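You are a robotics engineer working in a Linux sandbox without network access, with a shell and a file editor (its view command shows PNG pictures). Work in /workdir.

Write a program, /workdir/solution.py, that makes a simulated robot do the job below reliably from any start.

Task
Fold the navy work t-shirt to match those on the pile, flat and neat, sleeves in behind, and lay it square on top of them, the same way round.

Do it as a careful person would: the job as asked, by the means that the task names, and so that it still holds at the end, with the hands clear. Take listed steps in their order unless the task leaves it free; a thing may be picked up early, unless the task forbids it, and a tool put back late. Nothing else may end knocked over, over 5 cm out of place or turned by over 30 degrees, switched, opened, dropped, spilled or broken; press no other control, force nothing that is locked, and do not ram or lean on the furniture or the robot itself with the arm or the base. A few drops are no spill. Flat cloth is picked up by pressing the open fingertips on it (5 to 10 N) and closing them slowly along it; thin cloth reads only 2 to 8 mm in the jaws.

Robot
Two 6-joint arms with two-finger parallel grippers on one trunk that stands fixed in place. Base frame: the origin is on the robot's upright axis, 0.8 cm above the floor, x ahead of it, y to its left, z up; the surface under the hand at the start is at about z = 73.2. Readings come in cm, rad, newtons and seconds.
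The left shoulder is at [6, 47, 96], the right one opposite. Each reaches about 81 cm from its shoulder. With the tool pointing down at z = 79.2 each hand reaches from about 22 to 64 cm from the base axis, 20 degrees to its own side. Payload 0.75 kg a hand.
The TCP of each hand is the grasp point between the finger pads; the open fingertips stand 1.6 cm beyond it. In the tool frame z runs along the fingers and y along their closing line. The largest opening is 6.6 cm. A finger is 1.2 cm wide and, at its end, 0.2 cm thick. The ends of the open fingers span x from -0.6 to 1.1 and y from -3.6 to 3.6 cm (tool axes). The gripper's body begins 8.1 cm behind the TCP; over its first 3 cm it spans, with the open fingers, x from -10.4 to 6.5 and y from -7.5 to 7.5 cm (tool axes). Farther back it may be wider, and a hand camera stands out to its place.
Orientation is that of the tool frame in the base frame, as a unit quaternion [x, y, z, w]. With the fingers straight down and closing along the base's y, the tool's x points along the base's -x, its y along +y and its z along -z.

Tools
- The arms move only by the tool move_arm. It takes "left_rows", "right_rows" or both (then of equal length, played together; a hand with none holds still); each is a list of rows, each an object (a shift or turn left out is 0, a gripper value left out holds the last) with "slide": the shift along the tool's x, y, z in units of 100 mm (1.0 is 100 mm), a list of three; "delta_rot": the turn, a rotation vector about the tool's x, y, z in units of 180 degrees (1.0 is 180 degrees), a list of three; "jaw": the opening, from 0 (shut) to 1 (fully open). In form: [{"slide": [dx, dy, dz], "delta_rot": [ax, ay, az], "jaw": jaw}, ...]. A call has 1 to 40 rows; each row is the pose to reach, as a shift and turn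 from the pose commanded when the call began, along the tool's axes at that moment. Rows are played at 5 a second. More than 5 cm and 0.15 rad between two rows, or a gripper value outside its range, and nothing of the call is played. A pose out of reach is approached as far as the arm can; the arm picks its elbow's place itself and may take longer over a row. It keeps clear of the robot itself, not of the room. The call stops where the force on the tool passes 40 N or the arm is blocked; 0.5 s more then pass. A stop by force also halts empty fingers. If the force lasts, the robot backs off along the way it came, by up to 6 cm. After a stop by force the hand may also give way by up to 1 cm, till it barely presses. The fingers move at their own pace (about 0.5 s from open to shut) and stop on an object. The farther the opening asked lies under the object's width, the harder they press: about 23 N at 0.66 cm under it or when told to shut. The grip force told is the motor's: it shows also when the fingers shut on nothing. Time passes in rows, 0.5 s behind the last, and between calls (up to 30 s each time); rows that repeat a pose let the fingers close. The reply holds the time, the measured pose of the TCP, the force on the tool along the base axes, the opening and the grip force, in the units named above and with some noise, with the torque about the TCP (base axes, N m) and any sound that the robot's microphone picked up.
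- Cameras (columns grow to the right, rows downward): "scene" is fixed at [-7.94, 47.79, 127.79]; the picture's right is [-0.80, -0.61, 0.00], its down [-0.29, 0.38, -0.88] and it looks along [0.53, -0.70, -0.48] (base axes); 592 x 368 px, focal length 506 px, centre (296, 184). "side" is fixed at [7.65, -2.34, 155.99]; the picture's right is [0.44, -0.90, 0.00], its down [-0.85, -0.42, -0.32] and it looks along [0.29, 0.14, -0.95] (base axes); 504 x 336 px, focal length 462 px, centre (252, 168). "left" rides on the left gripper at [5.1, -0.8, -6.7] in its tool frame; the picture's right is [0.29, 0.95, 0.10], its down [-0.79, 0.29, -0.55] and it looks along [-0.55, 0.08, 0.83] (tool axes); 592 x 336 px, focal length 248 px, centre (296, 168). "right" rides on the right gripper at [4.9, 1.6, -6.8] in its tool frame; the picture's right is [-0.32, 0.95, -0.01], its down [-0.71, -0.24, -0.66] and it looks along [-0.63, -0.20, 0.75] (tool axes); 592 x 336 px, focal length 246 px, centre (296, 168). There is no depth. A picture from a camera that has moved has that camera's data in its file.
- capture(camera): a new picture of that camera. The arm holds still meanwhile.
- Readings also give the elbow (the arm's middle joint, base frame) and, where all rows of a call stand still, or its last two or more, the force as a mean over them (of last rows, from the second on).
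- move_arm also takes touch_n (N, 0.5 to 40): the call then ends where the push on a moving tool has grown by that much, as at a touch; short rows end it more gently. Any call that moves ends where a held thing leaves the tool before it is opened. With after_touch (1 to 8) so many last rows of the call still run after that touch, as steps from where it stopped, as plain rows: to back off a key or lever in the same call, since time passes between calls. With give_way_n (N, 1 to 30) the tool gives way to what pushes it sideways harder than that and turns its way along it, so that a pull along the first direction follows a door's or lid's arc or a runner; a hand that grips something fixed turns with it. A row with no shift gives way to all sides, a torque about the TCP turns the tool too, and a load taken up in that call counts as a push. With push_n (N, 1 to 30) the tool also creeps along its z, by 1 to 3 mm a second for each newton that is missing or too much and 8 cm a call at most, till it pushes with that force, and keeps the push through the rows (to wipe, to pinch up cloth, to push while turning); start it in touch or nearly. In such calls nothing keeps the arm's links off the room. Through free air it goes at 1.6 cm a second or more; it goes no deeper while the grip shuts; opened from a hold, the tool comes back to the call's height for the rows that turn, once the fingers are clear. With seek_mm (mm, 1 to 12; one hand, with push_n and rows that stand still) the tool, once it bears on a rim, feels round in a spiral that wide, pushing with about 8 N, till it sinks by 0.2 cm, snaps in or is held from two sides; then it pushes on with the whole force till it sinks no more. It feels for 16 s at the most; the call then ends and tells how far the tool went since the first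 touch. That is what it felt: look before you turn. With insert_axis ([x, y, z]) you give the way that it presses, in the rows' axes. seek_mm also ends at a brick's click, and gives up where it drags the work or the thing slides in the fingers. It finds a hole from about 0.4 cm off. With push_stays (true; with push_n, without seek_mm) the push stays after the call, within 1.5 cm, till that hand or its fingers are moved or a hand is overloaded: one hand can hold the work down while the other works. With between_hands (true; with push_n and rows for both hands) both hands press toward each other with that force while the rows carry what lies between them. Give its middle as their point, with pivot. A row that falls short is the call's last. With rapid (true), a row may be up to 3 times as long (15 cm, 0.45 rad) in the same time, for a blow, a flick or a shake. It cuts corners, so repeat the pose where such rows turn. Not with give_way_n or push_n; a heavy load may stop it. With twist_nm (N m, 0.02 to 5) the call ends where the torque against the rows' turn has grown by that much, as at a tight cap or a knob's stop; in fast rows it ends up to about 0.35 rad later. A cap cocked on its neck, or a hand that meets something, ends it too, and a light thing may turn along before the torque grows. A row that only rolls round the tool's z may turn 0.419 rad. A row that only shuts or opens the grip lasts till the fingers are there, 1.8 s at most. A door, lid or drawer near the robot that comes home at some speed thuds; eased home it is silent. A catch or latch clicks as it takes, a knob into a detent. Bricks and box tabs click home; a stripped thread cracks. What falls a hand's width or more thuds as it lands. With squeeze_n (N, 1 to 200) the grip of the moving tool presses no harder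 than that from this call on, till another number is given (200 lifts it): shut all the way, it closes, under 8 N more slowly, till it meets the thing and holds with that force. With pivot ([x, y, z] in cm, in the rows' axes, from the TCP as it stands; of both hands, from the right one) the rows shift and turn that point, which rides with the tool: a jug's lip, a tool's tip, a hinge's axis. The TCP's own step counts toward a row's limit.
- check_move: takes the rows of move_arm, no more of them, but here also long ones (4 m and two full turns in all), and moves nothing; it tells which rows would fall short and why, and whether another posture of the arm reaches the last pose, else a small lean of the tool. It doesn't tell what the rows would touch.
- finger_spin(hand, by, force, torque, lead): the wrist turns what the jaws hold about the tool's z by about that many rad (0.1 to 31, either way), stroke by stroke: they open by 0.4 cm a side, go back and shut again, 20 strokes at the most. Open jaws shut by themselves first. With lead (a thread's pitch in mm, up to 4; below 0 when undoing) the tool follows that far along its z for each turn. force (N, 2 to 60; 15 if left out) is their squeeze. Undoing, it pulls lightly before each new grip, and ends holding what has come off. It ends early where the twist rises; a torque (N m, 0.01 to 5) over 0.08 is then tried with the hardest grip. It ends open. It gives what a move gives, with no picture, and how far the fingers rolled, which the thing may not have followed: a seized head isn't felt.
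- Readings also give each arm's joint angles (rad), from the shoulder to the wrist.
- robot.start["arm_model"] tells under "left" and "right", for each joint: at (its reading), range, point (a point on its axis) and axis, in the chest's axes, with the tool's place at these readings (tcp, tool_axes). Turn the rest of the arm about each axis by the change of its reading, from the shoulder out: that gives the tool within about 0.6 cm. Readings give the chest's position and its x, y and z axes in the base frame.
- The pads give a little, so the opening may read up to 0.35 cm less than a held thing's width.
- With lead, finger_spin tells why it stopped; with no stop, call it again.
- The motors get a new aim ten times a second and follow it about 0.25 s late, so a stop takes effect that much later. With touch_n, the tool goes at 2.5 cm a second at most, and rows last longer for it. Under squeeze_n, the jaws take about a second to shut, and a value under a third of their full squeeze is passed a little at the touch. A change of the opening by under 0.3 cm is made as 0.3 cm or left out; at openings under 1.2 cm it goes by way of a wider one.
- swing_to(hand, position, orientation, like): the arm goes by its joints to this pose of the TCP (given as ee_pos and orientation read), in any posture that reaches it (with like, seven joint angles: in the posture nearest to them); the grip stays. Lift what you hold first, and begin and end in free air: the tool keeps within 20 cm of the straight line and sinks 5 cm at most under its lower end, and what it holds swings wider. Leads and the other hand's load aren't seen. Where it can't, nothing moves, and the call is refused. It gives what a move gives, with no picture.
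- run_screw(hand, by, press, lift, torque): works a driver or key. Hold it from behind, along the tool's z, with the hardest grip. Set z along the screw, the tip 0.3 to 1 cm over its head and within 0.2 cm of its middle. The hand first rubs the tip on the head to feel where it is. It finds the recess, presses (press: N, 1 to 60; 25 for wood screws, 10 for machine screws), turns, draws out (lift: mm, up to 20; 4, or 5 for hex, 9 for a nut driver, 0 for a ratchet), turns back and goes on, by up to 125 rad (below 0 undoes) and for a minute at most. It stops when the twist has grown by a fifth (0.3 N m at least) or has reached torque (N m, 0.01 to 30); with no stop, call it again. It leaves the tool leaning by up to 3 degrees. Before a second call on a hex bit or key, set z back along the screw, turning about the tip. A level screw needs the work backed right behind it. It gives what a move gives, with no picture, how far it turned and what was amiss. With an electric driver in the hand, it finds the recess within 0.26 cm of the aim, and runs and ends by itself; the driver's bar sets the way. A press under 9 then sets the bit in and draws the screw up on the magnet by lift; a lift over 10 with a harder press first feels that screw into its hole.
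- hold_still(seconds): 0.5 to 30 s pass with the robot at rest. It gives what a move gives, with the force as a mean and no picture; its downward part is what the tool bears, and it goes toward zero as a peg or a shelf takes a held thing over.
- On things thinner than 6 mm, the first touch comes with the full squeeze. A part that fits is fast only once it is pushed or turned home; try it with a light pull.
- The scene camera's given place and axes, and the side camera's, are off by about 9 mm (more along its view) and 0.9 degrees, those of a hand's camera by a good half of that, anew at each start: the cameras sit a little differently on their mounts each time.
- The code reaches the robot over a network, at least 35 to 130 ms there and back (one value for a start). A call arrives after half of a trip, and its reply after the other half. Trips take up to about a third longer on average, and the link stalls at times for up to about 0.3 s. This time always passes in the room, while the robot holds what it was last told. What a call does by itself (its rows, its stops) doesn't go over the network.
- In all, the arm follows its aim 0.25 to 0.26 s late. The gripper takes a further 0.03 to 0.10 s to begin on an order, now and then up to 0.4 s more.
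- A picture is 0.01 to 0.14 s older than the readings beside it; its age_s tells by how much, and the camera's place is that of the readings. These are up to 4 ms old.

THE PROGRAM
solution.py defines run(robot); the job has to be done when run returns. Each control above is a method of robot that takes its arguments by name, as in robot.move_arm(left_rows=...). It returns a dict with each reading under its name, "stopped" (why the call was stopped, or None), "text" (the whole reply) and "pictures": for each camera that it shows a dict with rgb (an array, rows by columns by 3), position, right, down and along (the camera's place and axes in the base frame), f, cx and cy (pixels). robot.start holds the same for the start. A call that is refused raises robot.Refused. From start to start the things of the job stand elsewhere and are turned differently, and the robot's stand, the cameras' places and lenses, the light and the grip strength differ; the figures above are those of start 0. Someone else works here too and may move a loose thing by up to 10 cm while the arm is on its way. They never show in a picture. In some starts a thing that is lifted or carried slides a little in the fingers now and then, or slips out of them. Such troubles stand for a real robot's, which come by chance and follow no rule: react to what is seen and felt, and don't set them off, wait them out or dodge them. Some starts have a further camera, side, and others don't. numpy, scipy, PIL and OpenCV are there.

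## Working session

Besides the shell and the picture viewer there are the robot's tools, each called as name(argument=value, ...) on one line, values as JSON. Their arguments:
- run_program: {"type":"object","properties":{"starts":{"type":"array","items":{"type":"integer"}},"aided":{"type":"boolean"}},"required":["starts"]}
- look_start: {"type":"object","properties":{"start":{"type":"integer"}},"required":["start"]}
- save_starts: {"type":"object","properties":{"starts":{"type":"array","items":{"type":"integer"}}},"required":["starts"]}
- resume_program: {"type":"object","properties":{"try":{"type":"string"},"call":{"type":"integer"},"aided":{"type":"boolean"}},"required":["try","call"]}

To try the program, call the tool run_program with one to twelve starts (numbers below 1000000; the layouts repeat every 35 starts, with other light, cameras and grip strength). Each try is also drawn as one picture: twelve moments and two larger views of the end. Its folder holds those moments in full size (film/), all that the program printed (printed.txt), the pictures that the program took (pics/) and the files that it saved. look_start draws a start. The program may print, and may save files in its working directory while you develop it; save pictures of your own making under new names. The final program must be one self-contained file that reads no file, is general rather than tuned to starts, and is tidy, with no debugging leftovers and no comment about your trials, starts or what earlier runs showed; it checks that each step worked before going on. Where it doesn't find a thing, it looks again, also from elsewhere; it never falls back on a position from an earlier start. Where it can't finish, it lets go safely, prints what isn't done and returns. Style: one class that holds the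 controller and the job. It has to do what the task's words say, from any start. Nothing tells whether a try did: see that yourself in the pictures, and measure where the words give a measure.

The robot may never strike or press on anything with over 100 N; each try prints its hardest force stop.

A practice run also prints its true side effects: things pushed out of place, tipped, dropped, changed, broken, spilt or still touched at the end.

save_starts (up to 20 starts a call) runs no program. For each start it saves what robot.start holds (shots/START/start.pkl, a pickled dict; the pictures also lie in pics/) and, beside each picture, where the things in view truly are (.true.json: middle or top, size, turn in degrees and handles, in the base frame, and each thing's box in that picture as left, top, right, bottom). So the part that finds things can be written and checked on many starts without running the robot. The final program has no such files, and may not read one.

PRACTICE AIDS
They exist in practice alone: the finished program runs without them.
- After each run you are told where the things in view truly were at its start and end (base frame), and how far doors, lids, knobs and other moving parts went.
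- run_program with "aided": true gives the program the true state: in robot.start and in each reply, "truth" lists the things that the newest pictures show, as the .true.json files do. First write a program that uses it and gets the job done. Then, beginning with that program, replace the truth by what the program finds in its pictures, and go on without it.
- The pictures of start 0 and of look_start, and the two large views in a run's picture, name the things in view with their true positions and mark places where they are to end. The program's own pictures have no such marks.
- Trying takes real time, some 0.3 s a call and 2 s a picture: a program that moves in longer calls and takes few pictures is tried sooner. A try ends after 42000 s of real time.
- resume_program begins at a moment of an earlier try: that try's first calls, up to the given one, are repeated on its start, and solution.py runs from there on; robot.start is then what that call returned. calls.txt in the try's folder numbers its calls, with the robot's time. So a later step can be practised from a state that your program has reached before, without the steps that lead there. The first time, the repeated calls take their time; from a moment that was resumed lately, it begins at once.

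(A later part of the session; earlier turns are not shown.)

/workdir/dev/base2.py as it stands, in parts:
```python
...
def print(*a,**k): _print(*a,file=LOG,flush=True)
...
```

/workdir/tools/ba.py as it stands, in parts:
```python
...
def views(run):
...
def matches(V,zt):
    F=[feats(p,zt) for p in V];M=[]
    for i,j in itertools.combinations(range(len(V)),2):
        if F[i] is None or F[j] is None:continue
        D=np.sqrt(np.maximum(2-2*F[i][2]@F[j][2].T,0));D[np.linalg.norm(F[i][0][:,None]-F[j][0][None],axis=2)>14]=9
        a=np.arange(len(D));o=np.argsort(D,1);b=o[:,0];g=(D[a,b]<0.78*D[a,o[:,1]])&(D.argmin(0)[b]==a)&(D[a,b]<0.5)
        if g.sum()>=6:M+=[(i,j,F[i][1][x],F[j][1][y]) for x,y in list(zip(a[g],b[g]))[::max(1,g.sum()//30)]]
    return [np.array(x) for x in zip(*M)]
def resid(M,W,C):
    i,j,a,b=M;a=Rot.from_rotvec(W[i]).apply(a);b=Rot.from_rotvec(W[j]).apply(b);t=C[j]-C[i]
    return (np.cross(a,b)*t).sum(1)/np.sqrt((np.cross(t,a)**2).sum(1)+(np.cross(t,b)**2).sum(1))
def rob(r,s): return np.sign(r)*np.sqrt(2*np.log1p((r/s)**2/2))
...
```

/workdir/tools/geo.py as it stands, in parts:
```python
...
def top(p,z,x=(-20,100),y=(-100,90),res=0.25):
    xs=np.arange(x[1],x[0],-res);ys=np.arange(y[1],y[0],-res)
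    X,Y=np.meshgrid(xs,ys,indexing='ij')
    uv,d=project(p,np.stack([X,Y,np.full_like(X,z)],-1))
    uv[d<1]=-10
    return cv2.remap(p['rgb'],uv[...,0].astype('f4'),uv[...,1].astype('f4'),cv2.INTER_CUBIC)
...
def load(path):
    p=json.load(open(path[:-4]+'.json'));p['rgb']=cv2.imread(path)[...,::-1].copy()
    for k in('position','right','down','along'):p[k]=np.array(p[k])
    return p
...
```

```bash
cd /workdir && cat > tools/ba2.py <<'E'
from ba import *
def chain(model,q):
    P=np.array(model['point'],float)+[0,0,96];A=np.array(model['axis'],float);tcp=np.array(model['tcp'])+[0,0,96]
    P=np.vstack([P,tcp])
    for i in range(7):
        R=Rot.from_rotvec(A[i]*(q[i]-model['at'][i]))
        P[i+1:]=P[i]+R.apply(P[i+1:]-P[i])
        if i<6:A[i+1:]=R.apply(A[i+1:])
    k=[0,1,3,4,5,6]
    return P[k],A[k],P[-1]
SG=np.r_[np.radians([.5,.5,.7,2.5,1.5,3]),np.radians([.4,.4,1.5,1.]),np.radians([.4]*3),[.3]*3]
def basis(model,q,x,R):
    P,A,t=chain(model,q)
    J=np.hstack([A,np.cross(A,x-P)]).T
    tau=-np.cross(A,t-P)[:,2]/np.array([1,50,40,10,10,1])
    return np.hstack([J,(J*tau)[:,1:5],np.kron(np.eye(2),R)])*SG
for run in sys.argv[1:]:
    V=views(run);st=pickle.load(open(f"shots/{run.split('start')[1]}/start.pkl",'rb'))
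    zt=[t for p in V for t in p['truth'] or [] if t['name'].startswith('navy')][0]['centre'][2]-1.7
    M=matches(V,zt);n=len(V);C0=np.array([p['position'] for p in V]);K=len(SG)
    for free in(0,1):
        N=2*K+12+free*3*n;B=np.zeros((n,6,N))
        for k,p in enumerate(V):
            if 'q' in p:
                o=K*(p['cam']=='right');b=basis(st['arm_model'][p['cam']],p['q'],p['position'],p['R']);B[k,:,o:o+K]=b
                if free:B[k,:,2*K+12+3*k:][:,:3]=b[:,3:6]/SG[3:6]*np.radians(.3)
            else:
                o=2*K+6*(p['cam']=='side');B[k,:,o:o+6]=np.diag([.01]*3+[.6]*3)
        x=np.zeros(N)
        for s in(.05,.015,.004):
            def f(x):
                y=B@x;return np.r_[rob(resid(M,y[:,:3],C0+y[:,3:]),s),x]
            x=least_squares(f,x,max_nfev=25).x
        y=B@x;r=resid(M,y[:,:3],C0+y[:,3:]);print(run,free,'median px %.3f'%(np.median(abs(r))*240),'inl %.3f'%np.mean(abs(r)<.008))
        for o in(0,K):print('   ',np.degrees((x[o:o+K]*SG)[:13]),(x[o:o+K]*SG)[13:])
    print(np.round(0.3*x[2*K+12:].reshape(n,3).T,1))
    ims=[]
    T=sorted([t for p in V for t in p['truth'] or [] if t['name'].startswith('fold')],key=lambda t:t['centre'][2])[-1];a=np.radians(T['yaw'])
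    sh=[t for p in V for t in p['truth'] or [] if t['name'].startswith('navy')][0]
    for k,p in enumerate(V):
        R=Rot.from_rotvec(y[k,:3]);p['position']=C0[k]+y[k,3:]
        for key in('right','down','along'):p[key]=R.apply(p[key])
        row=[]
        pts=[np.array(c) for c in sh['own_corners'][:2]]+[np.r_[np.array(T['centre'][:2])+np.array([[np.cos(a),-np.sin(a)],[np.sin(a),np.cos(a)]])@d,T['centre'][2]+1] for d in([0,0],[14.3,-18.6],[-14.3,-18.6])]
        for c in pts:
            im=top(p,c[2],(c[0]-6,c[0]+6),(c[1]-6,c[1]+6),0.1)[:119,:119].copy();cv2.drawMarker(im,(60,60),(255,0,0),0,8);row.append(im)
        ims.append(np.vstack(row))
    cv2.imwrite(f'view/cal_{run}.png',np.hstack(ims)[...,::-1])
E
cd /workdir && time PYTHONPATH=tools python3 tools/ba2.py 007_start9 007_start10 007_start8 007_start28; python3 -c "
import cv2,numpy as np
cv2.imwrite('view/a.png',np.vstack([cv2.imread(f'view/cal_007_start{s}.png') for s in (9,10)]))"
```

```text
Traceback (most recent call last):
  File "/workdir/tools/ba2.py", line 1, in <module>
    from ba import *
  File "/workdir/tools/ba.py", line 2, in <module>
    from geo import *
  File "/workdir/tools/geo.py", line 1, in <module>
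    import cv2,numpy as np,json,pickle,glob
ModuleNotFoundError: No module named 'cv2'

real	0m0.031s
user	0m0.030s
sys	0m0.000s
[ WARN:0@0.006] global loadsave.cpp:275 findDecoder imread_('view/cal_007_start9.png'): can't open/read file: check file path/integrity
[ WARN:0@0.006] global loadsave.cpp:275 findDecoder imread_('view/cal_007_start10.png'): can't open/read file: check file path/integrity
Traceback (most recent call last):
  File "<string>", line 3, in <module>
    cv2.imwrite('view/a.png',np.vstack([cv2.imread(f'view/cal_007_start{s}.png') for s in (9,10)]))
    ~~~~~~~~~~~^^^^^^^^^^^^^^^^^^^^^^^^^^^^^^^^^^^^^^^^^^^^^^^^^^^^^^^^^^^^^^^^^^^^^^^^^^^^^^^^^^^^
cv2.error: OpenCV(4.12.0) :-1: error: (-5:Bad argument) in function 'imwrite'
> Overload resolution failed:
>  - img data type = object is not supported
>  - Expected Ptr<cv::UMat> for argument 'img'
```

View /workdir/view/a.png

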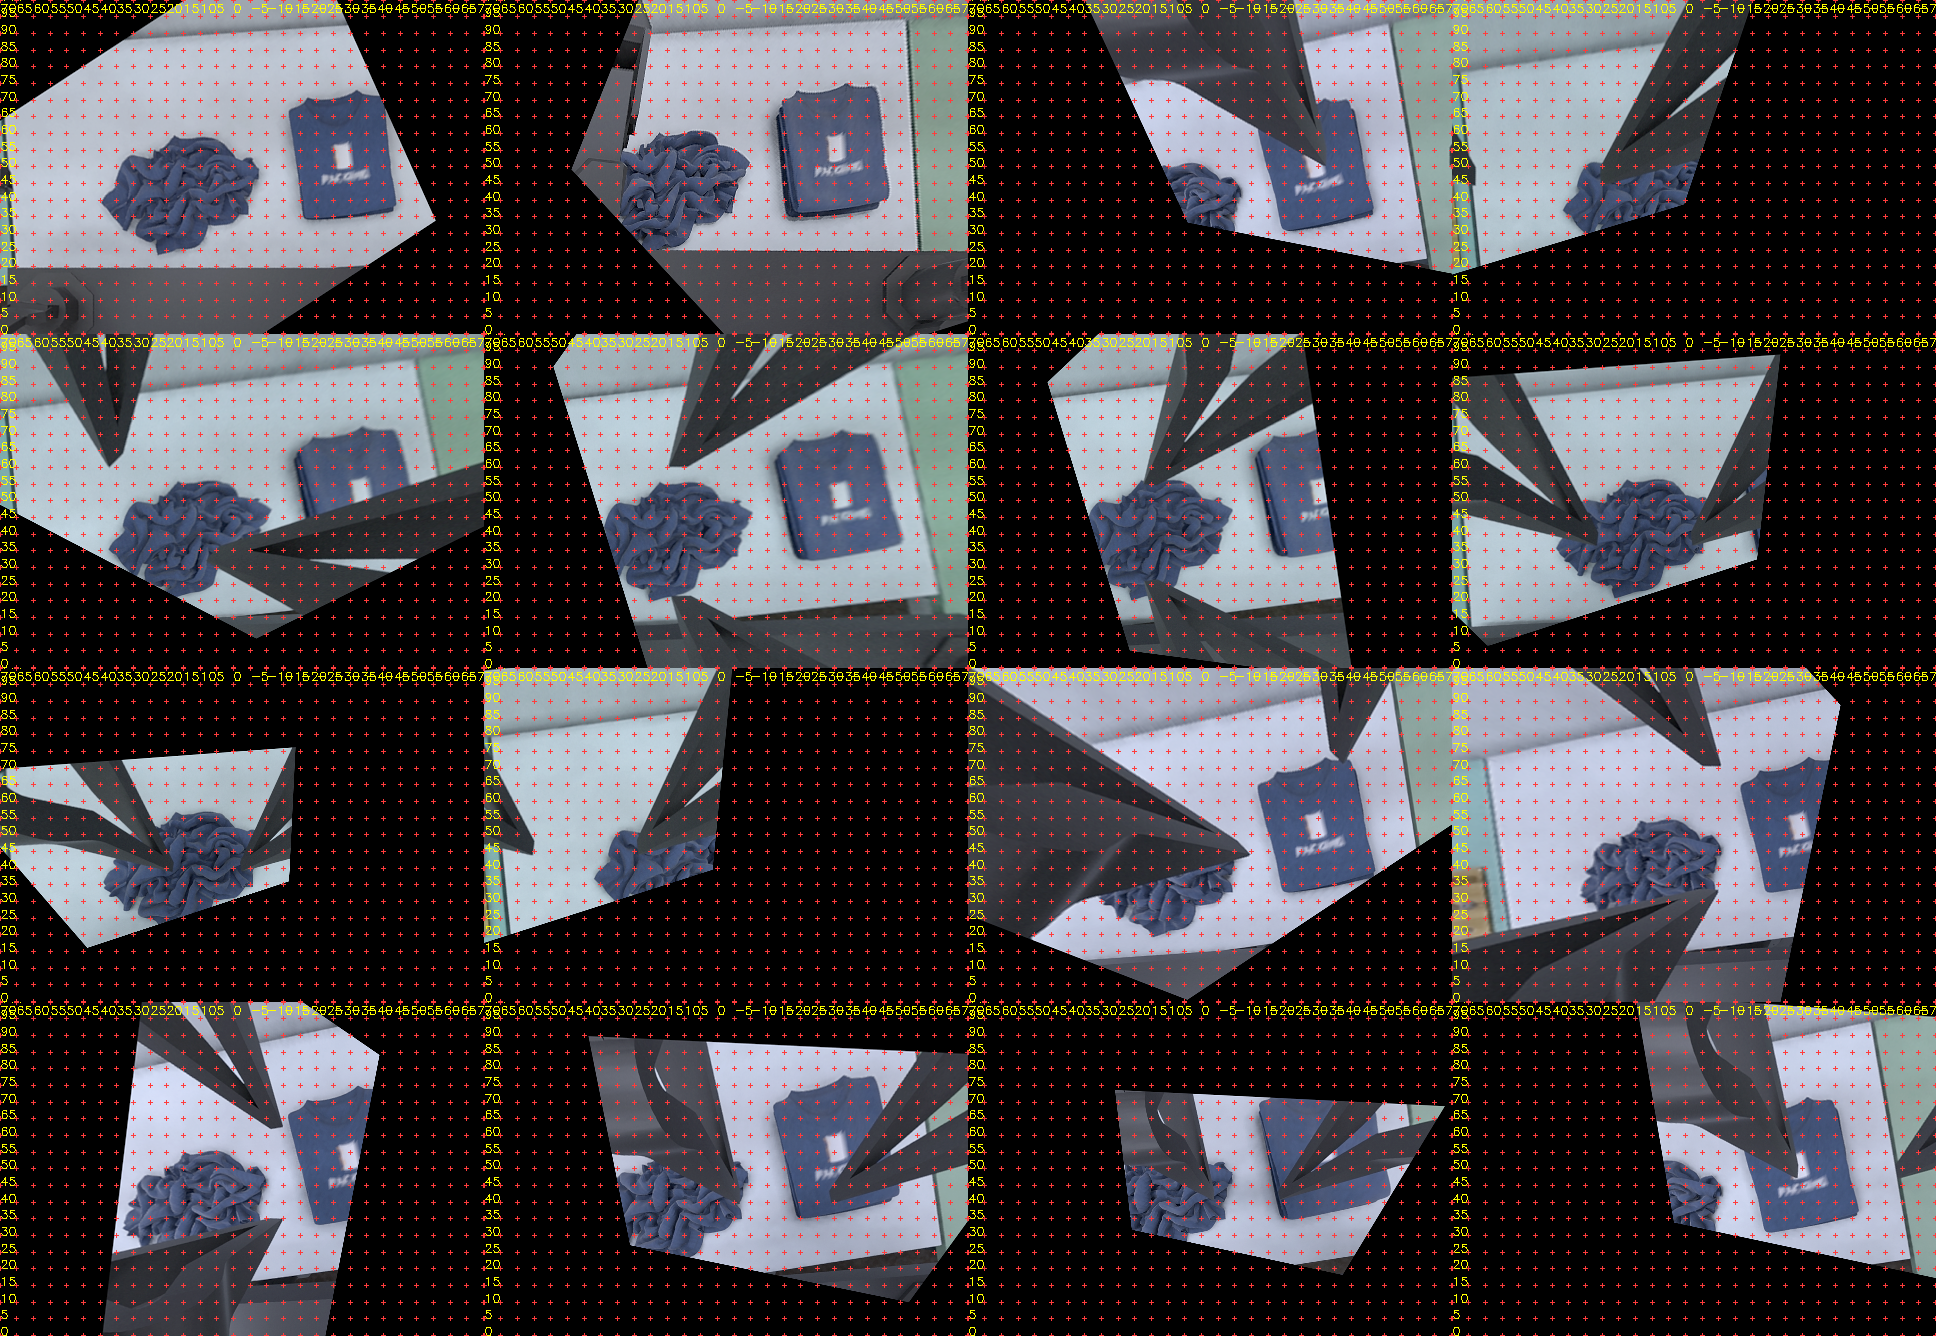

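```bash
cd /workdir && time python3 tools/ba2.py 007_start9 007_start10 007_start8 007_start28 && python3 -c "
import cv2,numpy as np
cv2.imwrite('view/a.png',np.vstack([cv2.imread(f'view/cal_007_start{s}.png')[np.r_[0:238,357:476]] for s in (9,10)]))"
```

```text
007_start9 0 median px 0.337 inl 0.876
    [ 0.27 -0.02 -0.45 -1.05 -1.52 -2.76  0.22 -0.08  0.53  0.32 -0.81  0.01 -0.02] [0.   0.5  0.06]
    [-1.31 -0.17 -0.02  2.93 -1.27  4.52  0.21 -0.06  0.1  -0.01 -0.21  0.27  0.03] [ 0.14  0.4  -0.28]
007_start9 1 median px 0.324 inl 0.877
    [ 0.12 -0.23 -0.27 -1.03 -1.51 -2.71  0.04 -0.08  0.24 -0.23 -0.62  0.09 -0.01] [-0.09  0.45 -0.05]
    [-1.27 -0.16 -0.18  3.12 -1.04  4.34 -0.11 -0.06 -0.14 -0.09 -0.17  0.18  0.02] [-0.    0.31 -0.18]
[[ 0.1 -0.1 -0.  -0.  -0.1  0.   0.1 -0.   0.1 -0.  -0.  -0.1 -0.1 -0.1 -0.   0.2]
 [-0.1  0.1  0.  -0.  -0.  -0.1 -0.2  0.   0.2 -0.   0.   0.  -0.  -0.   0.1 -0. ]
 [-0.  -0.1  0.  -0.  -0.  -0.1 -0.  -0.   0.1  0.1  0.   0.1 -0.2 -0.   0.1  0. ]]
007_start10 0 median px 0.343 inl 0.892
    [ 0.61  0.25 -0.2  -1.63 -0.99  4.6   0.15  0.    0.27  0.23 -0.53 -0.42 -0.1 ] [-0.13  0.17 -0.03]
    [-1.29  0.11 -0.3   3.81  0.5   2.65 -0.   -0.09 -0.11  0.15  0.03  0.2   0.07] [-0.04 -0.14 -0.09]
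007_start10 1 median px 0.337 inl 0.893
    [ 0.71 -0.01 -0.09 -1.54 -0.92  5.12 -0.04 -0.02  0.71 -0.09 -0.27 -0.25 -0.11] [-0.08  0.13  0.09]
    [-0.89  0.03 -0.22  3.45  0.37  2.53 -0.08 -0.05  0.1  -0.08 -0.1  -0.14  0.07] [ 0.08 -0.17 -0.01]
[[ 0.2 -0.1  0.   0.  -0.   0.2 -0.  -0.  -0.   0.   0.   0.  -0.2  0.  -0.2  0.2]
 [-0.   0.1  0.   0.  -0.  -0.1 -0.1 -0.   0.   0.1  0.  -0.  -0.   0.1  0.1 -0.1]
 [ 0.1 -0.  -0.   0.   0.1 -0.  -0.  -0.2  0.1  0.1  0.   0.   0.  -0.1 -0.1 -0. ]]
007_start8 0 median px 0.376 inl 0.884
    [-0.53  0.16  0.71  0.34 -0.39  1.16 -0.07  0.22  0.44 -0.05 -0.45 -0.27 -0.06] [ 0.43  0.12 -0.31]
    [ 0.13  0.55 -0.31  1.29 -0.25  1.19 -0.08  0.08  0.08 -0.15  0.1  -0.03  0.1 ] [ 0.01 -0.57  0.18]
007_start8 1 median px 0.360 inl 0.885
    [-0.07  0.09  0.03 -0.26 -0.06  1.12 -0.1   0.01  0.6  -0.11 -0.23 -0.24 -0.06] [ 0.38  0.15 -0.07]
    [-0.19  0.24 -0.13  1.16 -0.17  1.18  0.1  -0.05  0.   -0.07  0.08 -0.13  0.11] [ 0.15 -0.55  0.1 ]
[[-0.1  0.2  0.  -0.   0.   0.1 -0.2 -0.1 -0.2  0.2  0.  -0.   0.1  0.2  0.  -0.1]
 [ 0.   0.  -0.  -0.  -0.  -0.1 -0.   0.2  0.  -0.2  0.  -0.1  0.   0.   0.1 -0.1]
 [ 0.   0.1  0.  -0.  -0.1  0.  -0.1 -0.   0.   0.1  0.1 -0.1  0.2 -0.3  0.1  0. ]]
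007_start28 0 median px 0.367 inl 0.895
    [-0.82 -0.19  0.65  2.3   0.36 -0.45  0.    0.11  0.27  0.12  0.44  0.04  0.04] [ 0.09 -0.18  0.04]
    [-0.69 -0.1  -0.01  2.19  0.58 -1.89 -0.26 -0.1   0.14 -0.23  0.48  0.02 -0.02] [-0.21 -0.24  0.2 ]
007_start28 1 median px 0.364 inl 0.900
    [-0.79 -0.26  0.51  2.35  0.46 -0.47 -0.17  0.12  0.46 -0.    0.43  0.08  0.02] [ 0.11 -0.11  0.12]
    [-0.55 -0.2   0.09  2.05  0.38 -1.71 -0.24 -0.04  0.41 -0.41  0.33 -0.09 -0.01] [-0.05 -0.18  0.1 ]
[[ 0.   0.1  0.  -0.   0.   0.  -0.1 -0.1 -0.1  0.2 -0.   0.1 -0.   0.  -0.1 -0. ]
 [ 0.  -0.1  0.   0.   0.1  0.1  0.  -0.   0.  -0.   0.  -0.1 -0.1  0.1  0.   0.1]
 [-0.1  0.1  0.  -0.   0.  -0.1 -0.2  0.   0.2 -0.1 -0.  -0.   0.1 -0.   0.   0. ]]
real	0m13.163s
user	0m20.872s
sys	0m0.491s
```

View /workdir/view/a.png

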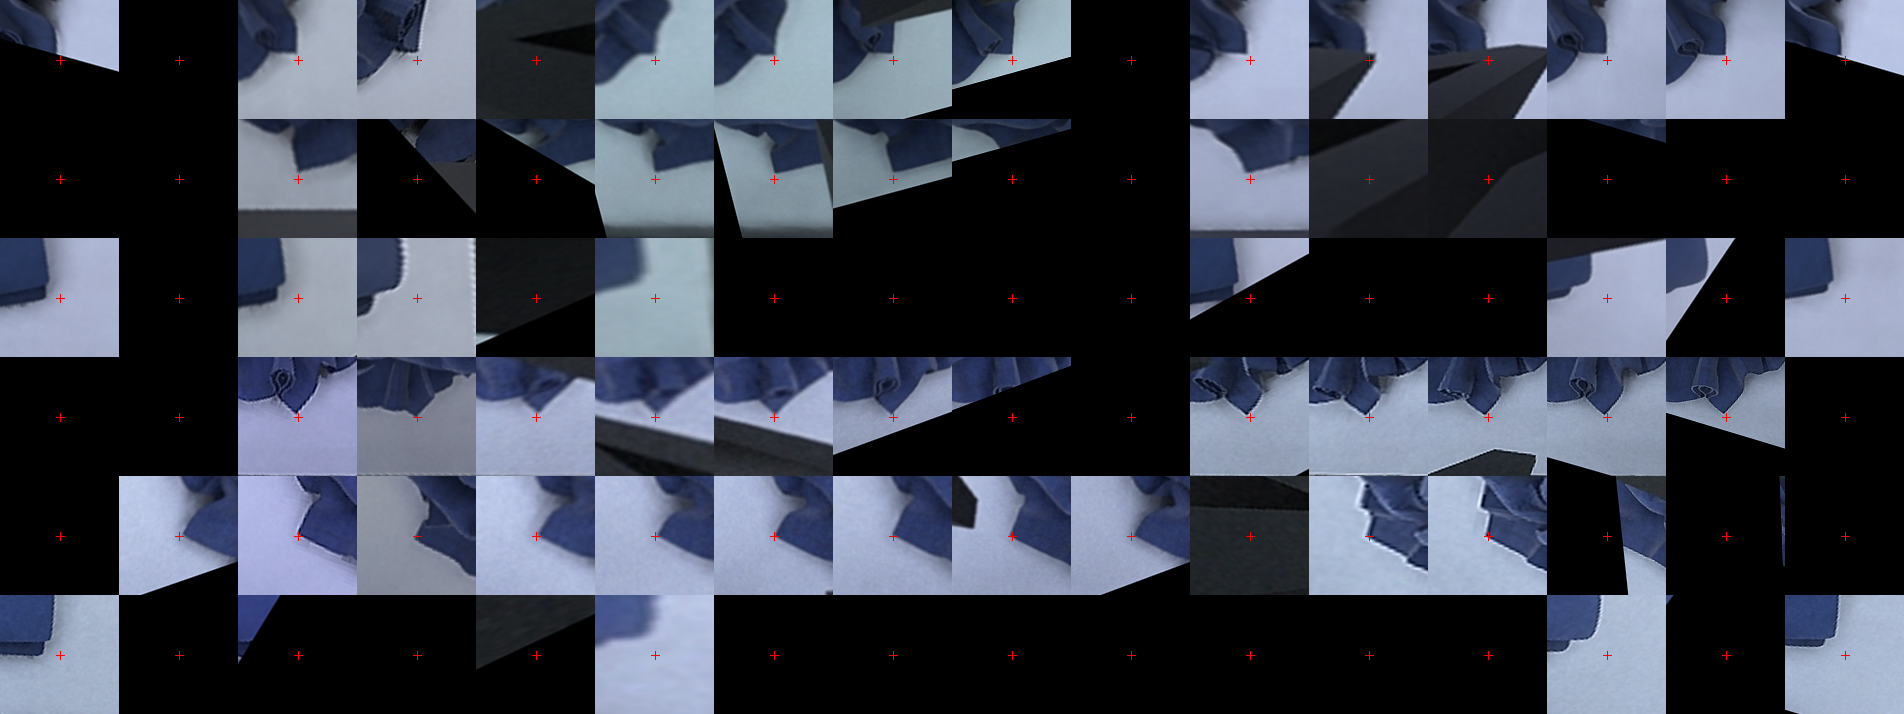

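```bash
cd /workdir; echo ------; cat dev/m.py
```

```text
------
import os, pickle, time
import cv2
import numpy as np
from scipy.spatial.transform import Rotation
np.set_printoptions(precision=2, suppress=True, linewidth=160)
LOG=open('log.txt','w')
def log(*a): print(*a,file=LOG,flush=True)
START=int(os.getcwd().split('start')[-1].split('_')[0]) if 'start' in os.getcwd() else -1

HANDS = ('left', 'right')
SHOULDER = {'left': np.array([6., 47., 96.]), 'right': np.array([6., -47., 96.])}
UPPER, FORE, WRIST, TIP, ELBOW_OFFSET = 30.59, 30.0, 19.98, 1.6, 0.197
BEAM_X, BEAM_Z = 18.2, 87.2
UP = np.array([0., 0., 1.])
BODY = np.array([[x, y, z] for x in (-10.4, -2, 6.5) for y in (-7.5, 0, 7.5) for z in (-9.7, -12.7)])
HULL = np.vstack([BODY, [[x, y, z] for x in (-4, 4) for y in (-4, 4) for z in (-17, -21.6)]])


def unit(v):
    v = np.asarray(v, float)
    return v / max(np.linalg.norm(v), 1e-9)


def heading(angle):
    return np.array([np.cos(np.radians(angle)), np.sin(np.radians(angle))])


def bearing(v):
    return np.degrees(np.arctan2(v[1], v[0]))


def attitude(yaw, lean=0., toward=0.):
    """Tool axes: fingers down, turned by yaw, then leaned with the tips toward a bearing."""
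    lean, toward = np.radians(lean), np.radians(toward)
    tilt = np.stack([lean * np.sin(toward), -lean * np.cos(toward), 0 * lean * toward], -1)
    turn = Rotation.from_rotvec(tilt) * Rotation.from_euler('z', yaw, degrees=True)
    return turn.as_matrix() @ np.diag([-1., 1., -1.])


def strain(hand, tip, axes, floor):
    """How far each attitude is from being usable with the finger tips at tip; 0 where it is."""
    z = axes[:, :, 2]
    wrist = tip - (WRIST + TIP) * z - SHOULDER[hand]
    span, out = np.linalg.norm(wrist, axis=1), np.hypot(wrist[:, 0], wrist[:, 1])
    bend = np.arccos(np.clip((span ** 2 - UPPER ** 2 - FORE ** 2) / (2 * UPPER * FORE), -1, 1))
    upper = np.arctan2(out, wrist[:, 2]) - np.arctan2(FORE * np.sin(bend), UPPER + FORE * np.cos(bend))
    fore = np.c_[np.sin(upper + bend)[:, None] * wrist[:, :2] / out[:, None], np.cos(upper + bend)]
    pitch = np.arccos(np.clip((fore * z).sum(1), -1, 1))
    hull = tip + np.einsum('nij,kj->nki', axes, HULL)
    beam = np.minimum(BEAM_X - hull[..., 0], BEAM_Z - hull[..., 2]).max(1)
    over = [span - 58.8, 20 * (upper - ELBOW_OFFSET - 1.17), 10 * (pitch - 2.08), beam,
            floor + 2.0 - hull[..., 2].min(1)]
    return np.maximum(over, 0).sum(0)


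def posture(hand, tip, yaw, floor, level=False):
    """The least leaning attitude that reaches tip, and its strain. level keeps both fingers equally high."""
    if level:
        lean = np.arange(-40., 48.)
        toward = np.full(len(lean), float(yaw))
        cost = abs(lean)
    else:
        lean, side = (g.ravel() for g in np.meshgrid(np.arange(0., 110., 2.), np.arange(-180., 180., 15.)))
        toward = bearing(tip - SHOULDER[hand]) + side
        cost = lean * (1 + abs(side) / 300)
    axes = attitude(yaw, lean, toward)
    bad = strain(hand, tip, axes, floor)
    best = np.argmin(1e4 * bad + cost)
    return axes[best], bad[best]


class Arm:
    def __init__(self, robot):
        self.robot = robot
        self.state = dict(robot.start)
        self.aim = {h: self.measured(h) for h in HANDS}
        self.yaw = dict.fromkeys(HANDS, 0.)
        self.table = 73.5
        self.t0 = time.time(); self.hist = []; self.truth = robot.start.get('truth'); self.things = {}
        self.note(robot.start, 'start')

    def measured(self, hand):
        axes = Rotation.from_quat(self.state[hand + '_orientation']).as_matrix()
        return np.array(self.state[hand + '_ee_pos']) + TIP * axes[:, 2], axes

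    def note(self, reply, what):
        self.state.update(reply)
        if reply.get('truth'):
            for t in sorted(reply['truth'], key=lambda t: t.get('centre', [0, 0, 0])[2]): self.things[t['name'][:4]] = t
        self.hist.append((what, {k: v for k, v in reply.items() if k != 'pictures'}, dict(self.aim), dict(self.yaw)))
        pickle.dump(self.hist, open('log.pkl', 'wb'))
        return reply

    def rep(self, what, hands=HANDS):
        o = f"[{time.time()-self.t0:6.1f} t={self.state['time_s']:.1f} #{len(self.hist)-1}] {what}"
        for h in hands:
            p, R = self.measured(h); c, C = self.aim[h]
            o += f"\n    {h[0]} tip={p} err={p-c} lean={np.degrees(np.arccos(min(1,-C[2,2]))):.0f} F={self.state[h+'_force']} w={self.state[h+'_gripper_width']} g={self.state[h+'_grip_force']}"
        log(o)

    def swing(self, hand, tip, yaw=0., axes=None):
        tip = np.array(tip, float)
        axes = posture(hand, tip, yaw, self.table)[0] if axes is None else axes
        reply = self.robot.swing_to(hand=hand, position=(tip - TIP * axes[:, 2]).tolist(),
                                    orientation=Rotation.from_matrix(axes).as_quat().tolist())
        self.aim[hand], self.yaw[hand] = (tip, axes), yaw
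        self.note(reply, 'swing'); self.rep('swing', [hand])

    def play(self, paths, **options):
        """paths: for each hand a list of (tip, axes, jaw), one a row."""
        for first in range(0, len(next(iter(paths.values()))), 40):
            rows = {}
            for hand, path in paths.items():
                tip0, axes0 = self.aim[hand]
                rows[hand + '_rows'] = []
                for tip, axes, jaw in path[first:first + 40]:
                    shift = tip - tip0 - TIP * (axes[:, 2] - axes0[:, 2])
                    row = {'slide': (axes0.T @ shift / 10).tolist(),
                           'delta_rot': (Rotation.from_matrix(axes0.T @ axes).as_rotvec() / np.pi).tolist()}
                    if jaw is not None:
                        row['jaw'] = float(jaw)
                    rows[hand + '_rows'].append(row)
            reply = self.robot.move_arm(**rows, **options)
            for hand, path in paths.items():
                self.aim[hand] = path[first:first + 40][-1][:2]
            self.note(reply, 'move')
            short = [f'{k}: {v}' for k, v in reply.items() if 'out of reach' in k]
            if reply['stopped'] or short:
                self.rep('!! ' + str(reply['stopped']) + str(short))
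                raise RuntimeError(str(reply['stopped']) + str(short))

    def glide(self, goals, step=4.5, jaw=None, hold=0, **options):
        """goals: for each hand equally many (tip, axes), joined by straight lines."""
        at = {h: self.aim[h] for h in goals}
        paths = {h: [] for h in goals}
        for poses in zip(*goals.values()):
            ends = dict(zip(goals, poses))
            turns = {h: Rotation.from_matrix(ends[h][1] @ at[h][1].T).as_rotvec() for h in goals}
            count = max(max(np.linalg.norm(ends[h][0] - at[h][0]) / step, np.linalg.norm(turns[h]) / 0.14) for h in goals)
            count = max(1, int(np.ceil(count - 1e-6)))
            for h in goals:
                for t in np.arange(1, count + 1) / count:
                    paths[h].append((at[h][0] + t * (ends[h][0] - at[h][0]),
                                     Rotation.from_rotvec(t * turns[h]).as_matrix() @ at[h][1], jaw))
            at = ends
        self.play({h: p + p[-1:] * hold for h, p in paths.items()}, **options)
        self.rep('glide', list(goals))

    def go(self, ways, step=4.5, **options):
        """ways: for each hand equally many (x, y, height over the table[, yaw]); the tool leans as it must."""
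        at = {h: np.r_[self.aim[h][0], self.yaw[h]] for h in ways}
        goals = {h: [] for h in ways}
        for points in zip(*ways.values()):
            ends = {h: np.r_[p, at[h][3]][:4] + [0, 0, self.table, 0] for h, p in zip(ways, points)}
            count = max(max(np.linalg.norm((ends[h] - at[h])[:3]) / (2 * step), abs(ends[h] - at[h])[3] / 45) for h in ways)
            count = max(1, int(np.ceil(count)))
            for h in ways:
                for t in np.arange(1, count + 1) / count:
                    w = at[h] + t * (ends[h] - at[h])
                    axes, bad = posture(h, w[:3], w[3], self.table)
                    if bad > 0: log('  !! strain', h, w, bad)
                    goals[h].append((w[:3], axes))
            at = ends
        self.yaw.update({h: at[h][3] for h in ways})
        self.glide(goals, step, **options)

    def pinch(self, spots, opening=0.6, force=5., hover=8., height=0., push=False):
        """spots: for each hand (xy, yaw)."""
        poses = {}
        for h, (xy, yaw) in spots.items():
            tip = np.r_[xy[:2], self.table + height]
            axes, bad = posture(h, tip, yaw, self.table + height, level=True)
            if bad > 0: log('  !! pinch strain', h, tip, bad)
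            poses[h] = (tip + UP * max(-1.1 * axes[2, 0], 0.6 * axes[2, 0]), axes)
            self.yaw[h] = yaw
        op = opening if isinstance(opening, dict) else dict.fromkeys(spots, opening)
        self.glide({h: [(p + hover * UP, R), (p + 2 * UP, R)] for h, (p, R) in poses.items()}, jaw=max(op.values()))
        free = {h: self.state[h + '_force'][2] for h in spots}
        poses = {h: (p + (self.aim[h][0] - self.measured(h)[0]) * [0.7, 0.7, 0], R) for h, (p, R) in poses.items()}
        if push:
            self.play({h: [(p + d * UP, R, op[h]) for d in (1.6, 1.2)] for h, (p, R) in poses.items()})
            self.play({h: [(p + 1.2 * UP, R, j) for j in (None,)*5+(0.,)] for h, (p, R) in poses.items()}, push_n=6, squeeze_n=60)
            self.rep('push', list(spots)); log([l for l in self.state['text'].split('\n') if not l.startswith(('left_','right_','chest'))])
            for h in spots: self.aim[h] = (self.aim[h][0] + self.aim[h][1][:,2]*(self.aim[h][0][2]-self.measured(h)[0][2]), self.aim[h][1])
            return
        self.play({h: [(p + d * UP, R, op[h]) for d in (1.6, 0.9, 0.15)] for h, (p, R) in poses.items()})
        self.rep('press', list(spots))
        for _ in range(4):
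            lack = {h: force - (self.state[h + '_force'][2] - free[h]) for h in spots}
            lack = {h: f for h, f in lack.items() if f > 0}
            if not lack: break
            self.play({h: [(self.aim[h][0] - UP * (0.25 + f / 15), self.aim[h][1], None)] for h, f in lack.items()})
            self.rep('press more', list(lack))
        self.play({h: [self.aim[h] + (0.,)] for h in spots}, squeeze_n=60)
        self.rep('pinch', list(spots))

    def let_go(self, ways, opening=0.45):
        """ways: for each hand the level direction in which it leaves."""
        goals = {}
        for h, way in ways.items():
            tip, axes = self.aim[h]
            end = tip + np.r_[np.multiply(way, 2), 8]
            goals[h] = [(tip, axes), (tip + np.r_[np.multiply(way, 0.6), 0.8], axes), (tip + np.r_[way, 2.5], axes),
                        (end, posture(h, end, self.yaw[h], self.table)[0])]
        self.glide(goals, jaw=opening)

    def cap(self, *cams):
        out = [self.note(self.robot.capture(camera=c), 'cap ' + c)['pictures'][c] for c in cams]
        t = self.things.get('navy', {})
        log(f'[{time.time()-self.t0:6.1f} #{len(self.hist)-1}] seen', cams, {k: t[k] for k in t if k not in ('name', 'box')})
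        return out

    def sync(self, run, call):
        e = pickle.load(open(f'/workdir/runs/{run}/log.pkl', 'rb'))[call]
        self.aim, self.yaw = dict(e[2]), dict(e[3])
```

```bash
cd /workdir; cat dev/e10.py; echo ------; cat dev/e11.py; echo -----; cat tools/ba2.py; ls runs tools dev view | head -120
```

```text
def run(robot):
    b=Arm(robot)
    t=b.things['navy'];b.table=zt=t['centre'][2]-1.7
    c=np.array(t['own_corners'])[:,:2];m=np.array(t['centre'])[:2]
    pl={5:-19,9:-17,10:-28,30:-22}[START];push=START in(5,10)
    def held():
        if min(b.state[h+'_gripper_width'] for h in HANDS)<0.08: b.cap('left','right');raise RuntimeError('empty')
    b.swing('right',[35,-10,90]);b.swing('left',[35,25,90])
    u=unit(c[1]-c[0]);v=np.array([u[1],-u[0]]);yw=bearing(v)
    b.pinch({'left':(c[1]+1.5*v-0.6*u,yw),'right':(c[0]+1.5*v+0.6*u,yw)},push=push);held()
    o=np.array([27,-7]);ax=12;A=heading(ax);B=heading(ax+90)
    def both(pts,w,**k): b.go(dict(left=[(*(o+s*A+w*B),z,ax) for s,z in pts],right=[(*(o+s*A-w*B),max(z,6.5),ax) for s,z in pts]),**k)
    both([(7,35),(2,70),(-7,72)],22.3,hold=2)
    both([(-3,69),(13,58),(31,41),(12,24),(37,2),(38,1.2)],21.8,step=3.5)
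    b.let_go({'left':(0.5,0.5),'right':(0.5,-0.5)})
    b.go(dict(left=[(45,25,35,-60)],right=[(35,-20,35,40)]),jaw=1);b.cap('side','left','right')
    t=b.things['navy'];c=np.array(t['own_corners'])[:,:2];nk=np.array(t['neck'][:2])
    sh=nk+2.7*A+14.3*B;hem=c[1]+8.7*unit(c[0]-c[1])-1.8*A
    op={5:0.55,9:1.,30:0.55,10:1.}[START]
    b.go(dict(left=[(*hem,12,5)],right=[(*sh,12,20)]))
    b.pinch({'left':(hem,5),'right':(sh,20)},opening=dict(left=op,right=0.55),push=push);held();b.cap('left','right')
    yr=pl+7;L=62.5;mid=np.array([30,yr+L/2]);m0=(sh+hem)/2
    W=[(m0+(mid-m0)*f,l,an,z) for f,l,an,z in((0.2,46,25,18),(0.6,58,58,42),(1,L,90,57))]
    b.go(dict(left=[(*(q+l/2*heading(an)),z,an) for q,l,an,z in W],right=[(*(q-l/2*heading(an)),z,an) for q,l,an,z in W]),hold=3)
    b.cap('side','scene','right');held()
    def both(pts,**k): b.go(dict(left=[(x,yr+L,z) for x,z in pts],right=[(x,yr,z) for x,z in pts]),**k)
    both([(33,54),(62,29)],step=3.5);b.cap('side','scene')
    both([(57,27),(32,2.5),(30.5,1.2)],step=3);b.cap('side','right')
    b.let_go({'left':(0,0.7),'right':(0,-0.7)})
    b.go(dict(left=[(42,mid[1]+32,40,90)],right=[(42,mid[1]-35,40,90)]),jaw=1);b.cap('side','scene','right')
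------
def run(robot):
    b=Arm(robot);b.sync('014_start10',33);b.table=73.1
    def held():
        if min(b.state[h+'_gripper_width'] for h in HANDS)<0.08: b.cap('left','right');raise RuntimeError('empty')
    l=np.array([54.6,14.]);r=np.array([31.9,14.])
    b.go(dict(left=[(*l,12,0)],right=[(*r,12,60)]))
    b.pinch({'left':(l,0),'right':(r,60)},opening=0.55);held();b.cap('left','right')
    def both(pts,w=11.2,**k): b.go(dict(left=[(*(np.array([x,y])+w*heading(a)),z,a) for x,y,z,a in pts],right=[(*(np.array([x,y])-w*heading(a)),z,a+60) for x,y,z,a in pts]),**k)
    both([(43,11,8,0),(43,-4,33,10),(46,-6,43,40),(62,-8,41,90)],hold=2,step=3.5);b.cap('side','scene','left','right')
    both([(58,-8,35,90),(30,-8,5,90),(28,-8,1.8,90)],step=3);b.cap('side')
    b.let_go({'left':(-0.3,0.5),'right':(-0.3,-0.5)})
    b.go(dict(left=[(42,35,35,0)],right=[(42,-42,35,90)]),jaw=1);b.cap('side','scene','right')
-----
from ba import *
def chain(model,q):
    P=np.array(model['point'],float)+[0,0,96];A=np.array(model['axis'],float);tcp=np.array(model['tcp'])+[0,0,96]
    P=np.vstack([P,tcp])
    for i in range(7):
        R=Rot.from_rotvec(A[i]*(q[i]-model['at'][i]))
        P[i+1:]=P[i]+R.apply(P[i+1:]-P[i])
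        if i<6:A[i+1:]=R.apply(A[i+1:])
    k=[0,1,3,4,5,6]
    return P[k],A[k],P[-1]
SG=np.r_[np.radians([.5,.5,.7,2.5,1.5,3]),np.radians([.4,.4,1.5,1.]),np.radians([.4]*3),[.3]*3]
def basis(model,q,x,R):
    P,A,t=chain(model,q)
    J=np.hstack([A,np.cross(A,x-P)]).T
    tau=-np.cross(A,t-P)[:,2]/np.array([1,50,40,10,10,1])
    return np.hstack([J,(J*tau)[:,1:5],np.kron(np.eye(2),R)])*SG
for run in sys.argv[1:]:
    V=views(run);st=pickle.load(open(f"shots/{run.split('start')[1]}/start.pkl",'rb'))
    zt=[t for p in V for t in p['truth'] or [] if t['name'].startswith('navy')][0]['centre'][2]-1.7
    M=matches(V,zt);n=len(V);C0=np.array([p['position'] for p in V]);K=len(SG)
    for free in(0,1):
        N=2*K+12+free*3*n;B=np.zeros((n,6,N))
        for k,p in enumerate(V):
            if 'q' in p:
                o=K*(p['cam']=='right');b=basis(st['arm_model'][p['cam']],p['q'],p['position'],p['R']);B[k,:,o:o+K]=b
                if free:B[k,:,2*K+12+3*k:][:,:3]=b[:,3:6]/SG[3:6]*np.radians(.3)
            else:
                o=2*K+6*(p['cam']=='side');B[k,:,o:o+6]=np.diag([.01]*3+[.6]*3)
        x=np.zeros(N)
        for s in(.05,.015,.004):
            def f(x):
                y=B@x;return np.r_[rob(resid(M,y[:,:3],C0+y[:,3:]),s),x]
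            x=least_squares(f,x,max_nfev=25).x
        y=B@x;r=resid(M,y[:,:3],C0+y[:,3:]);print(run,free,'median px %.3f'%(np.median(abs(r))*240),'inl %.3f'%np.mean(abs(r)<.008))
        for o in(0,K):print('   ',np.degrees((x[o:o+K]*SG)[:13]),(x[o:o+K]*SG)[13:])
    print(np.round(0.3*x[2*K+12:].reshape(n,3).T,1))
    ims=[]
    T=sorted([t for p in V for t in p['truth'] or [] if t['name'].startswith('fold')],key=lambda t:t['centre'][2])[-1];a=np.radians(T['yaw'])
    sh=[t for p in V for t in p['truth'] or [] if t['name'].startswith('navy')][0]
    for k,p in enumerate(V):
        R=Rot.from_rotvec(y[k,:3]);p['position']=C0[k]+y[k,3:]
        for key in('right','down','along'):p[key]=R.apply(p[key])
        row=[]
        pts=[np.array(c) for c in sh['own_corners'][:2]]+[np.r_[np.array(T['centre'][:2])+np.array([[np.cos(a),-np.sin(a)],[np.sin(a),np.cos(a)]])@d,T['centre'][2]+1] for d in([0,0],[14.3,-18.6],[-14.3,-18.6])]
        for c in pts:
            im=top(p,c[2],(c[0]-6,c[0]+6),(c[1]-6,c[1]+6),0.1)[:119,:119].copy();cv2.drawMarker(im,(60,60),(255,0,0),0,8);row.append(im)
        ims.append(np.vstack(row))
    cv2.imwrite(f'view/cal_{run}.png',np.hstack(ims)[...,::-1])
dev:
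base.py
base2.py
e1.py
e10.py
e11.py
e2.py
e3.py
e4.py
e5.py
e6.py
e7.py
e8.py
e9.py
m.py

runs:
003_start24
004_start3
005_start3
006_start9
007_start10
007_start28
007_start8
007_start9
008_start3
008_start30
008_start5
008_start9
009_start9
010_start5
011_start5
012_start5
013_start10
013_start30
013_start5
013_start9
014_start10
014_start30
014_start5
014_start9
015_start10

tools:
ba.py
ba2.py
geo.py
last.sh
lg.sh
mock.py
mont.py
tv.py

view:
a.png
b.png
cal_007_start10.png
cal_007_start28.png
cal_007_start8.png
cal_007_start9.png
```

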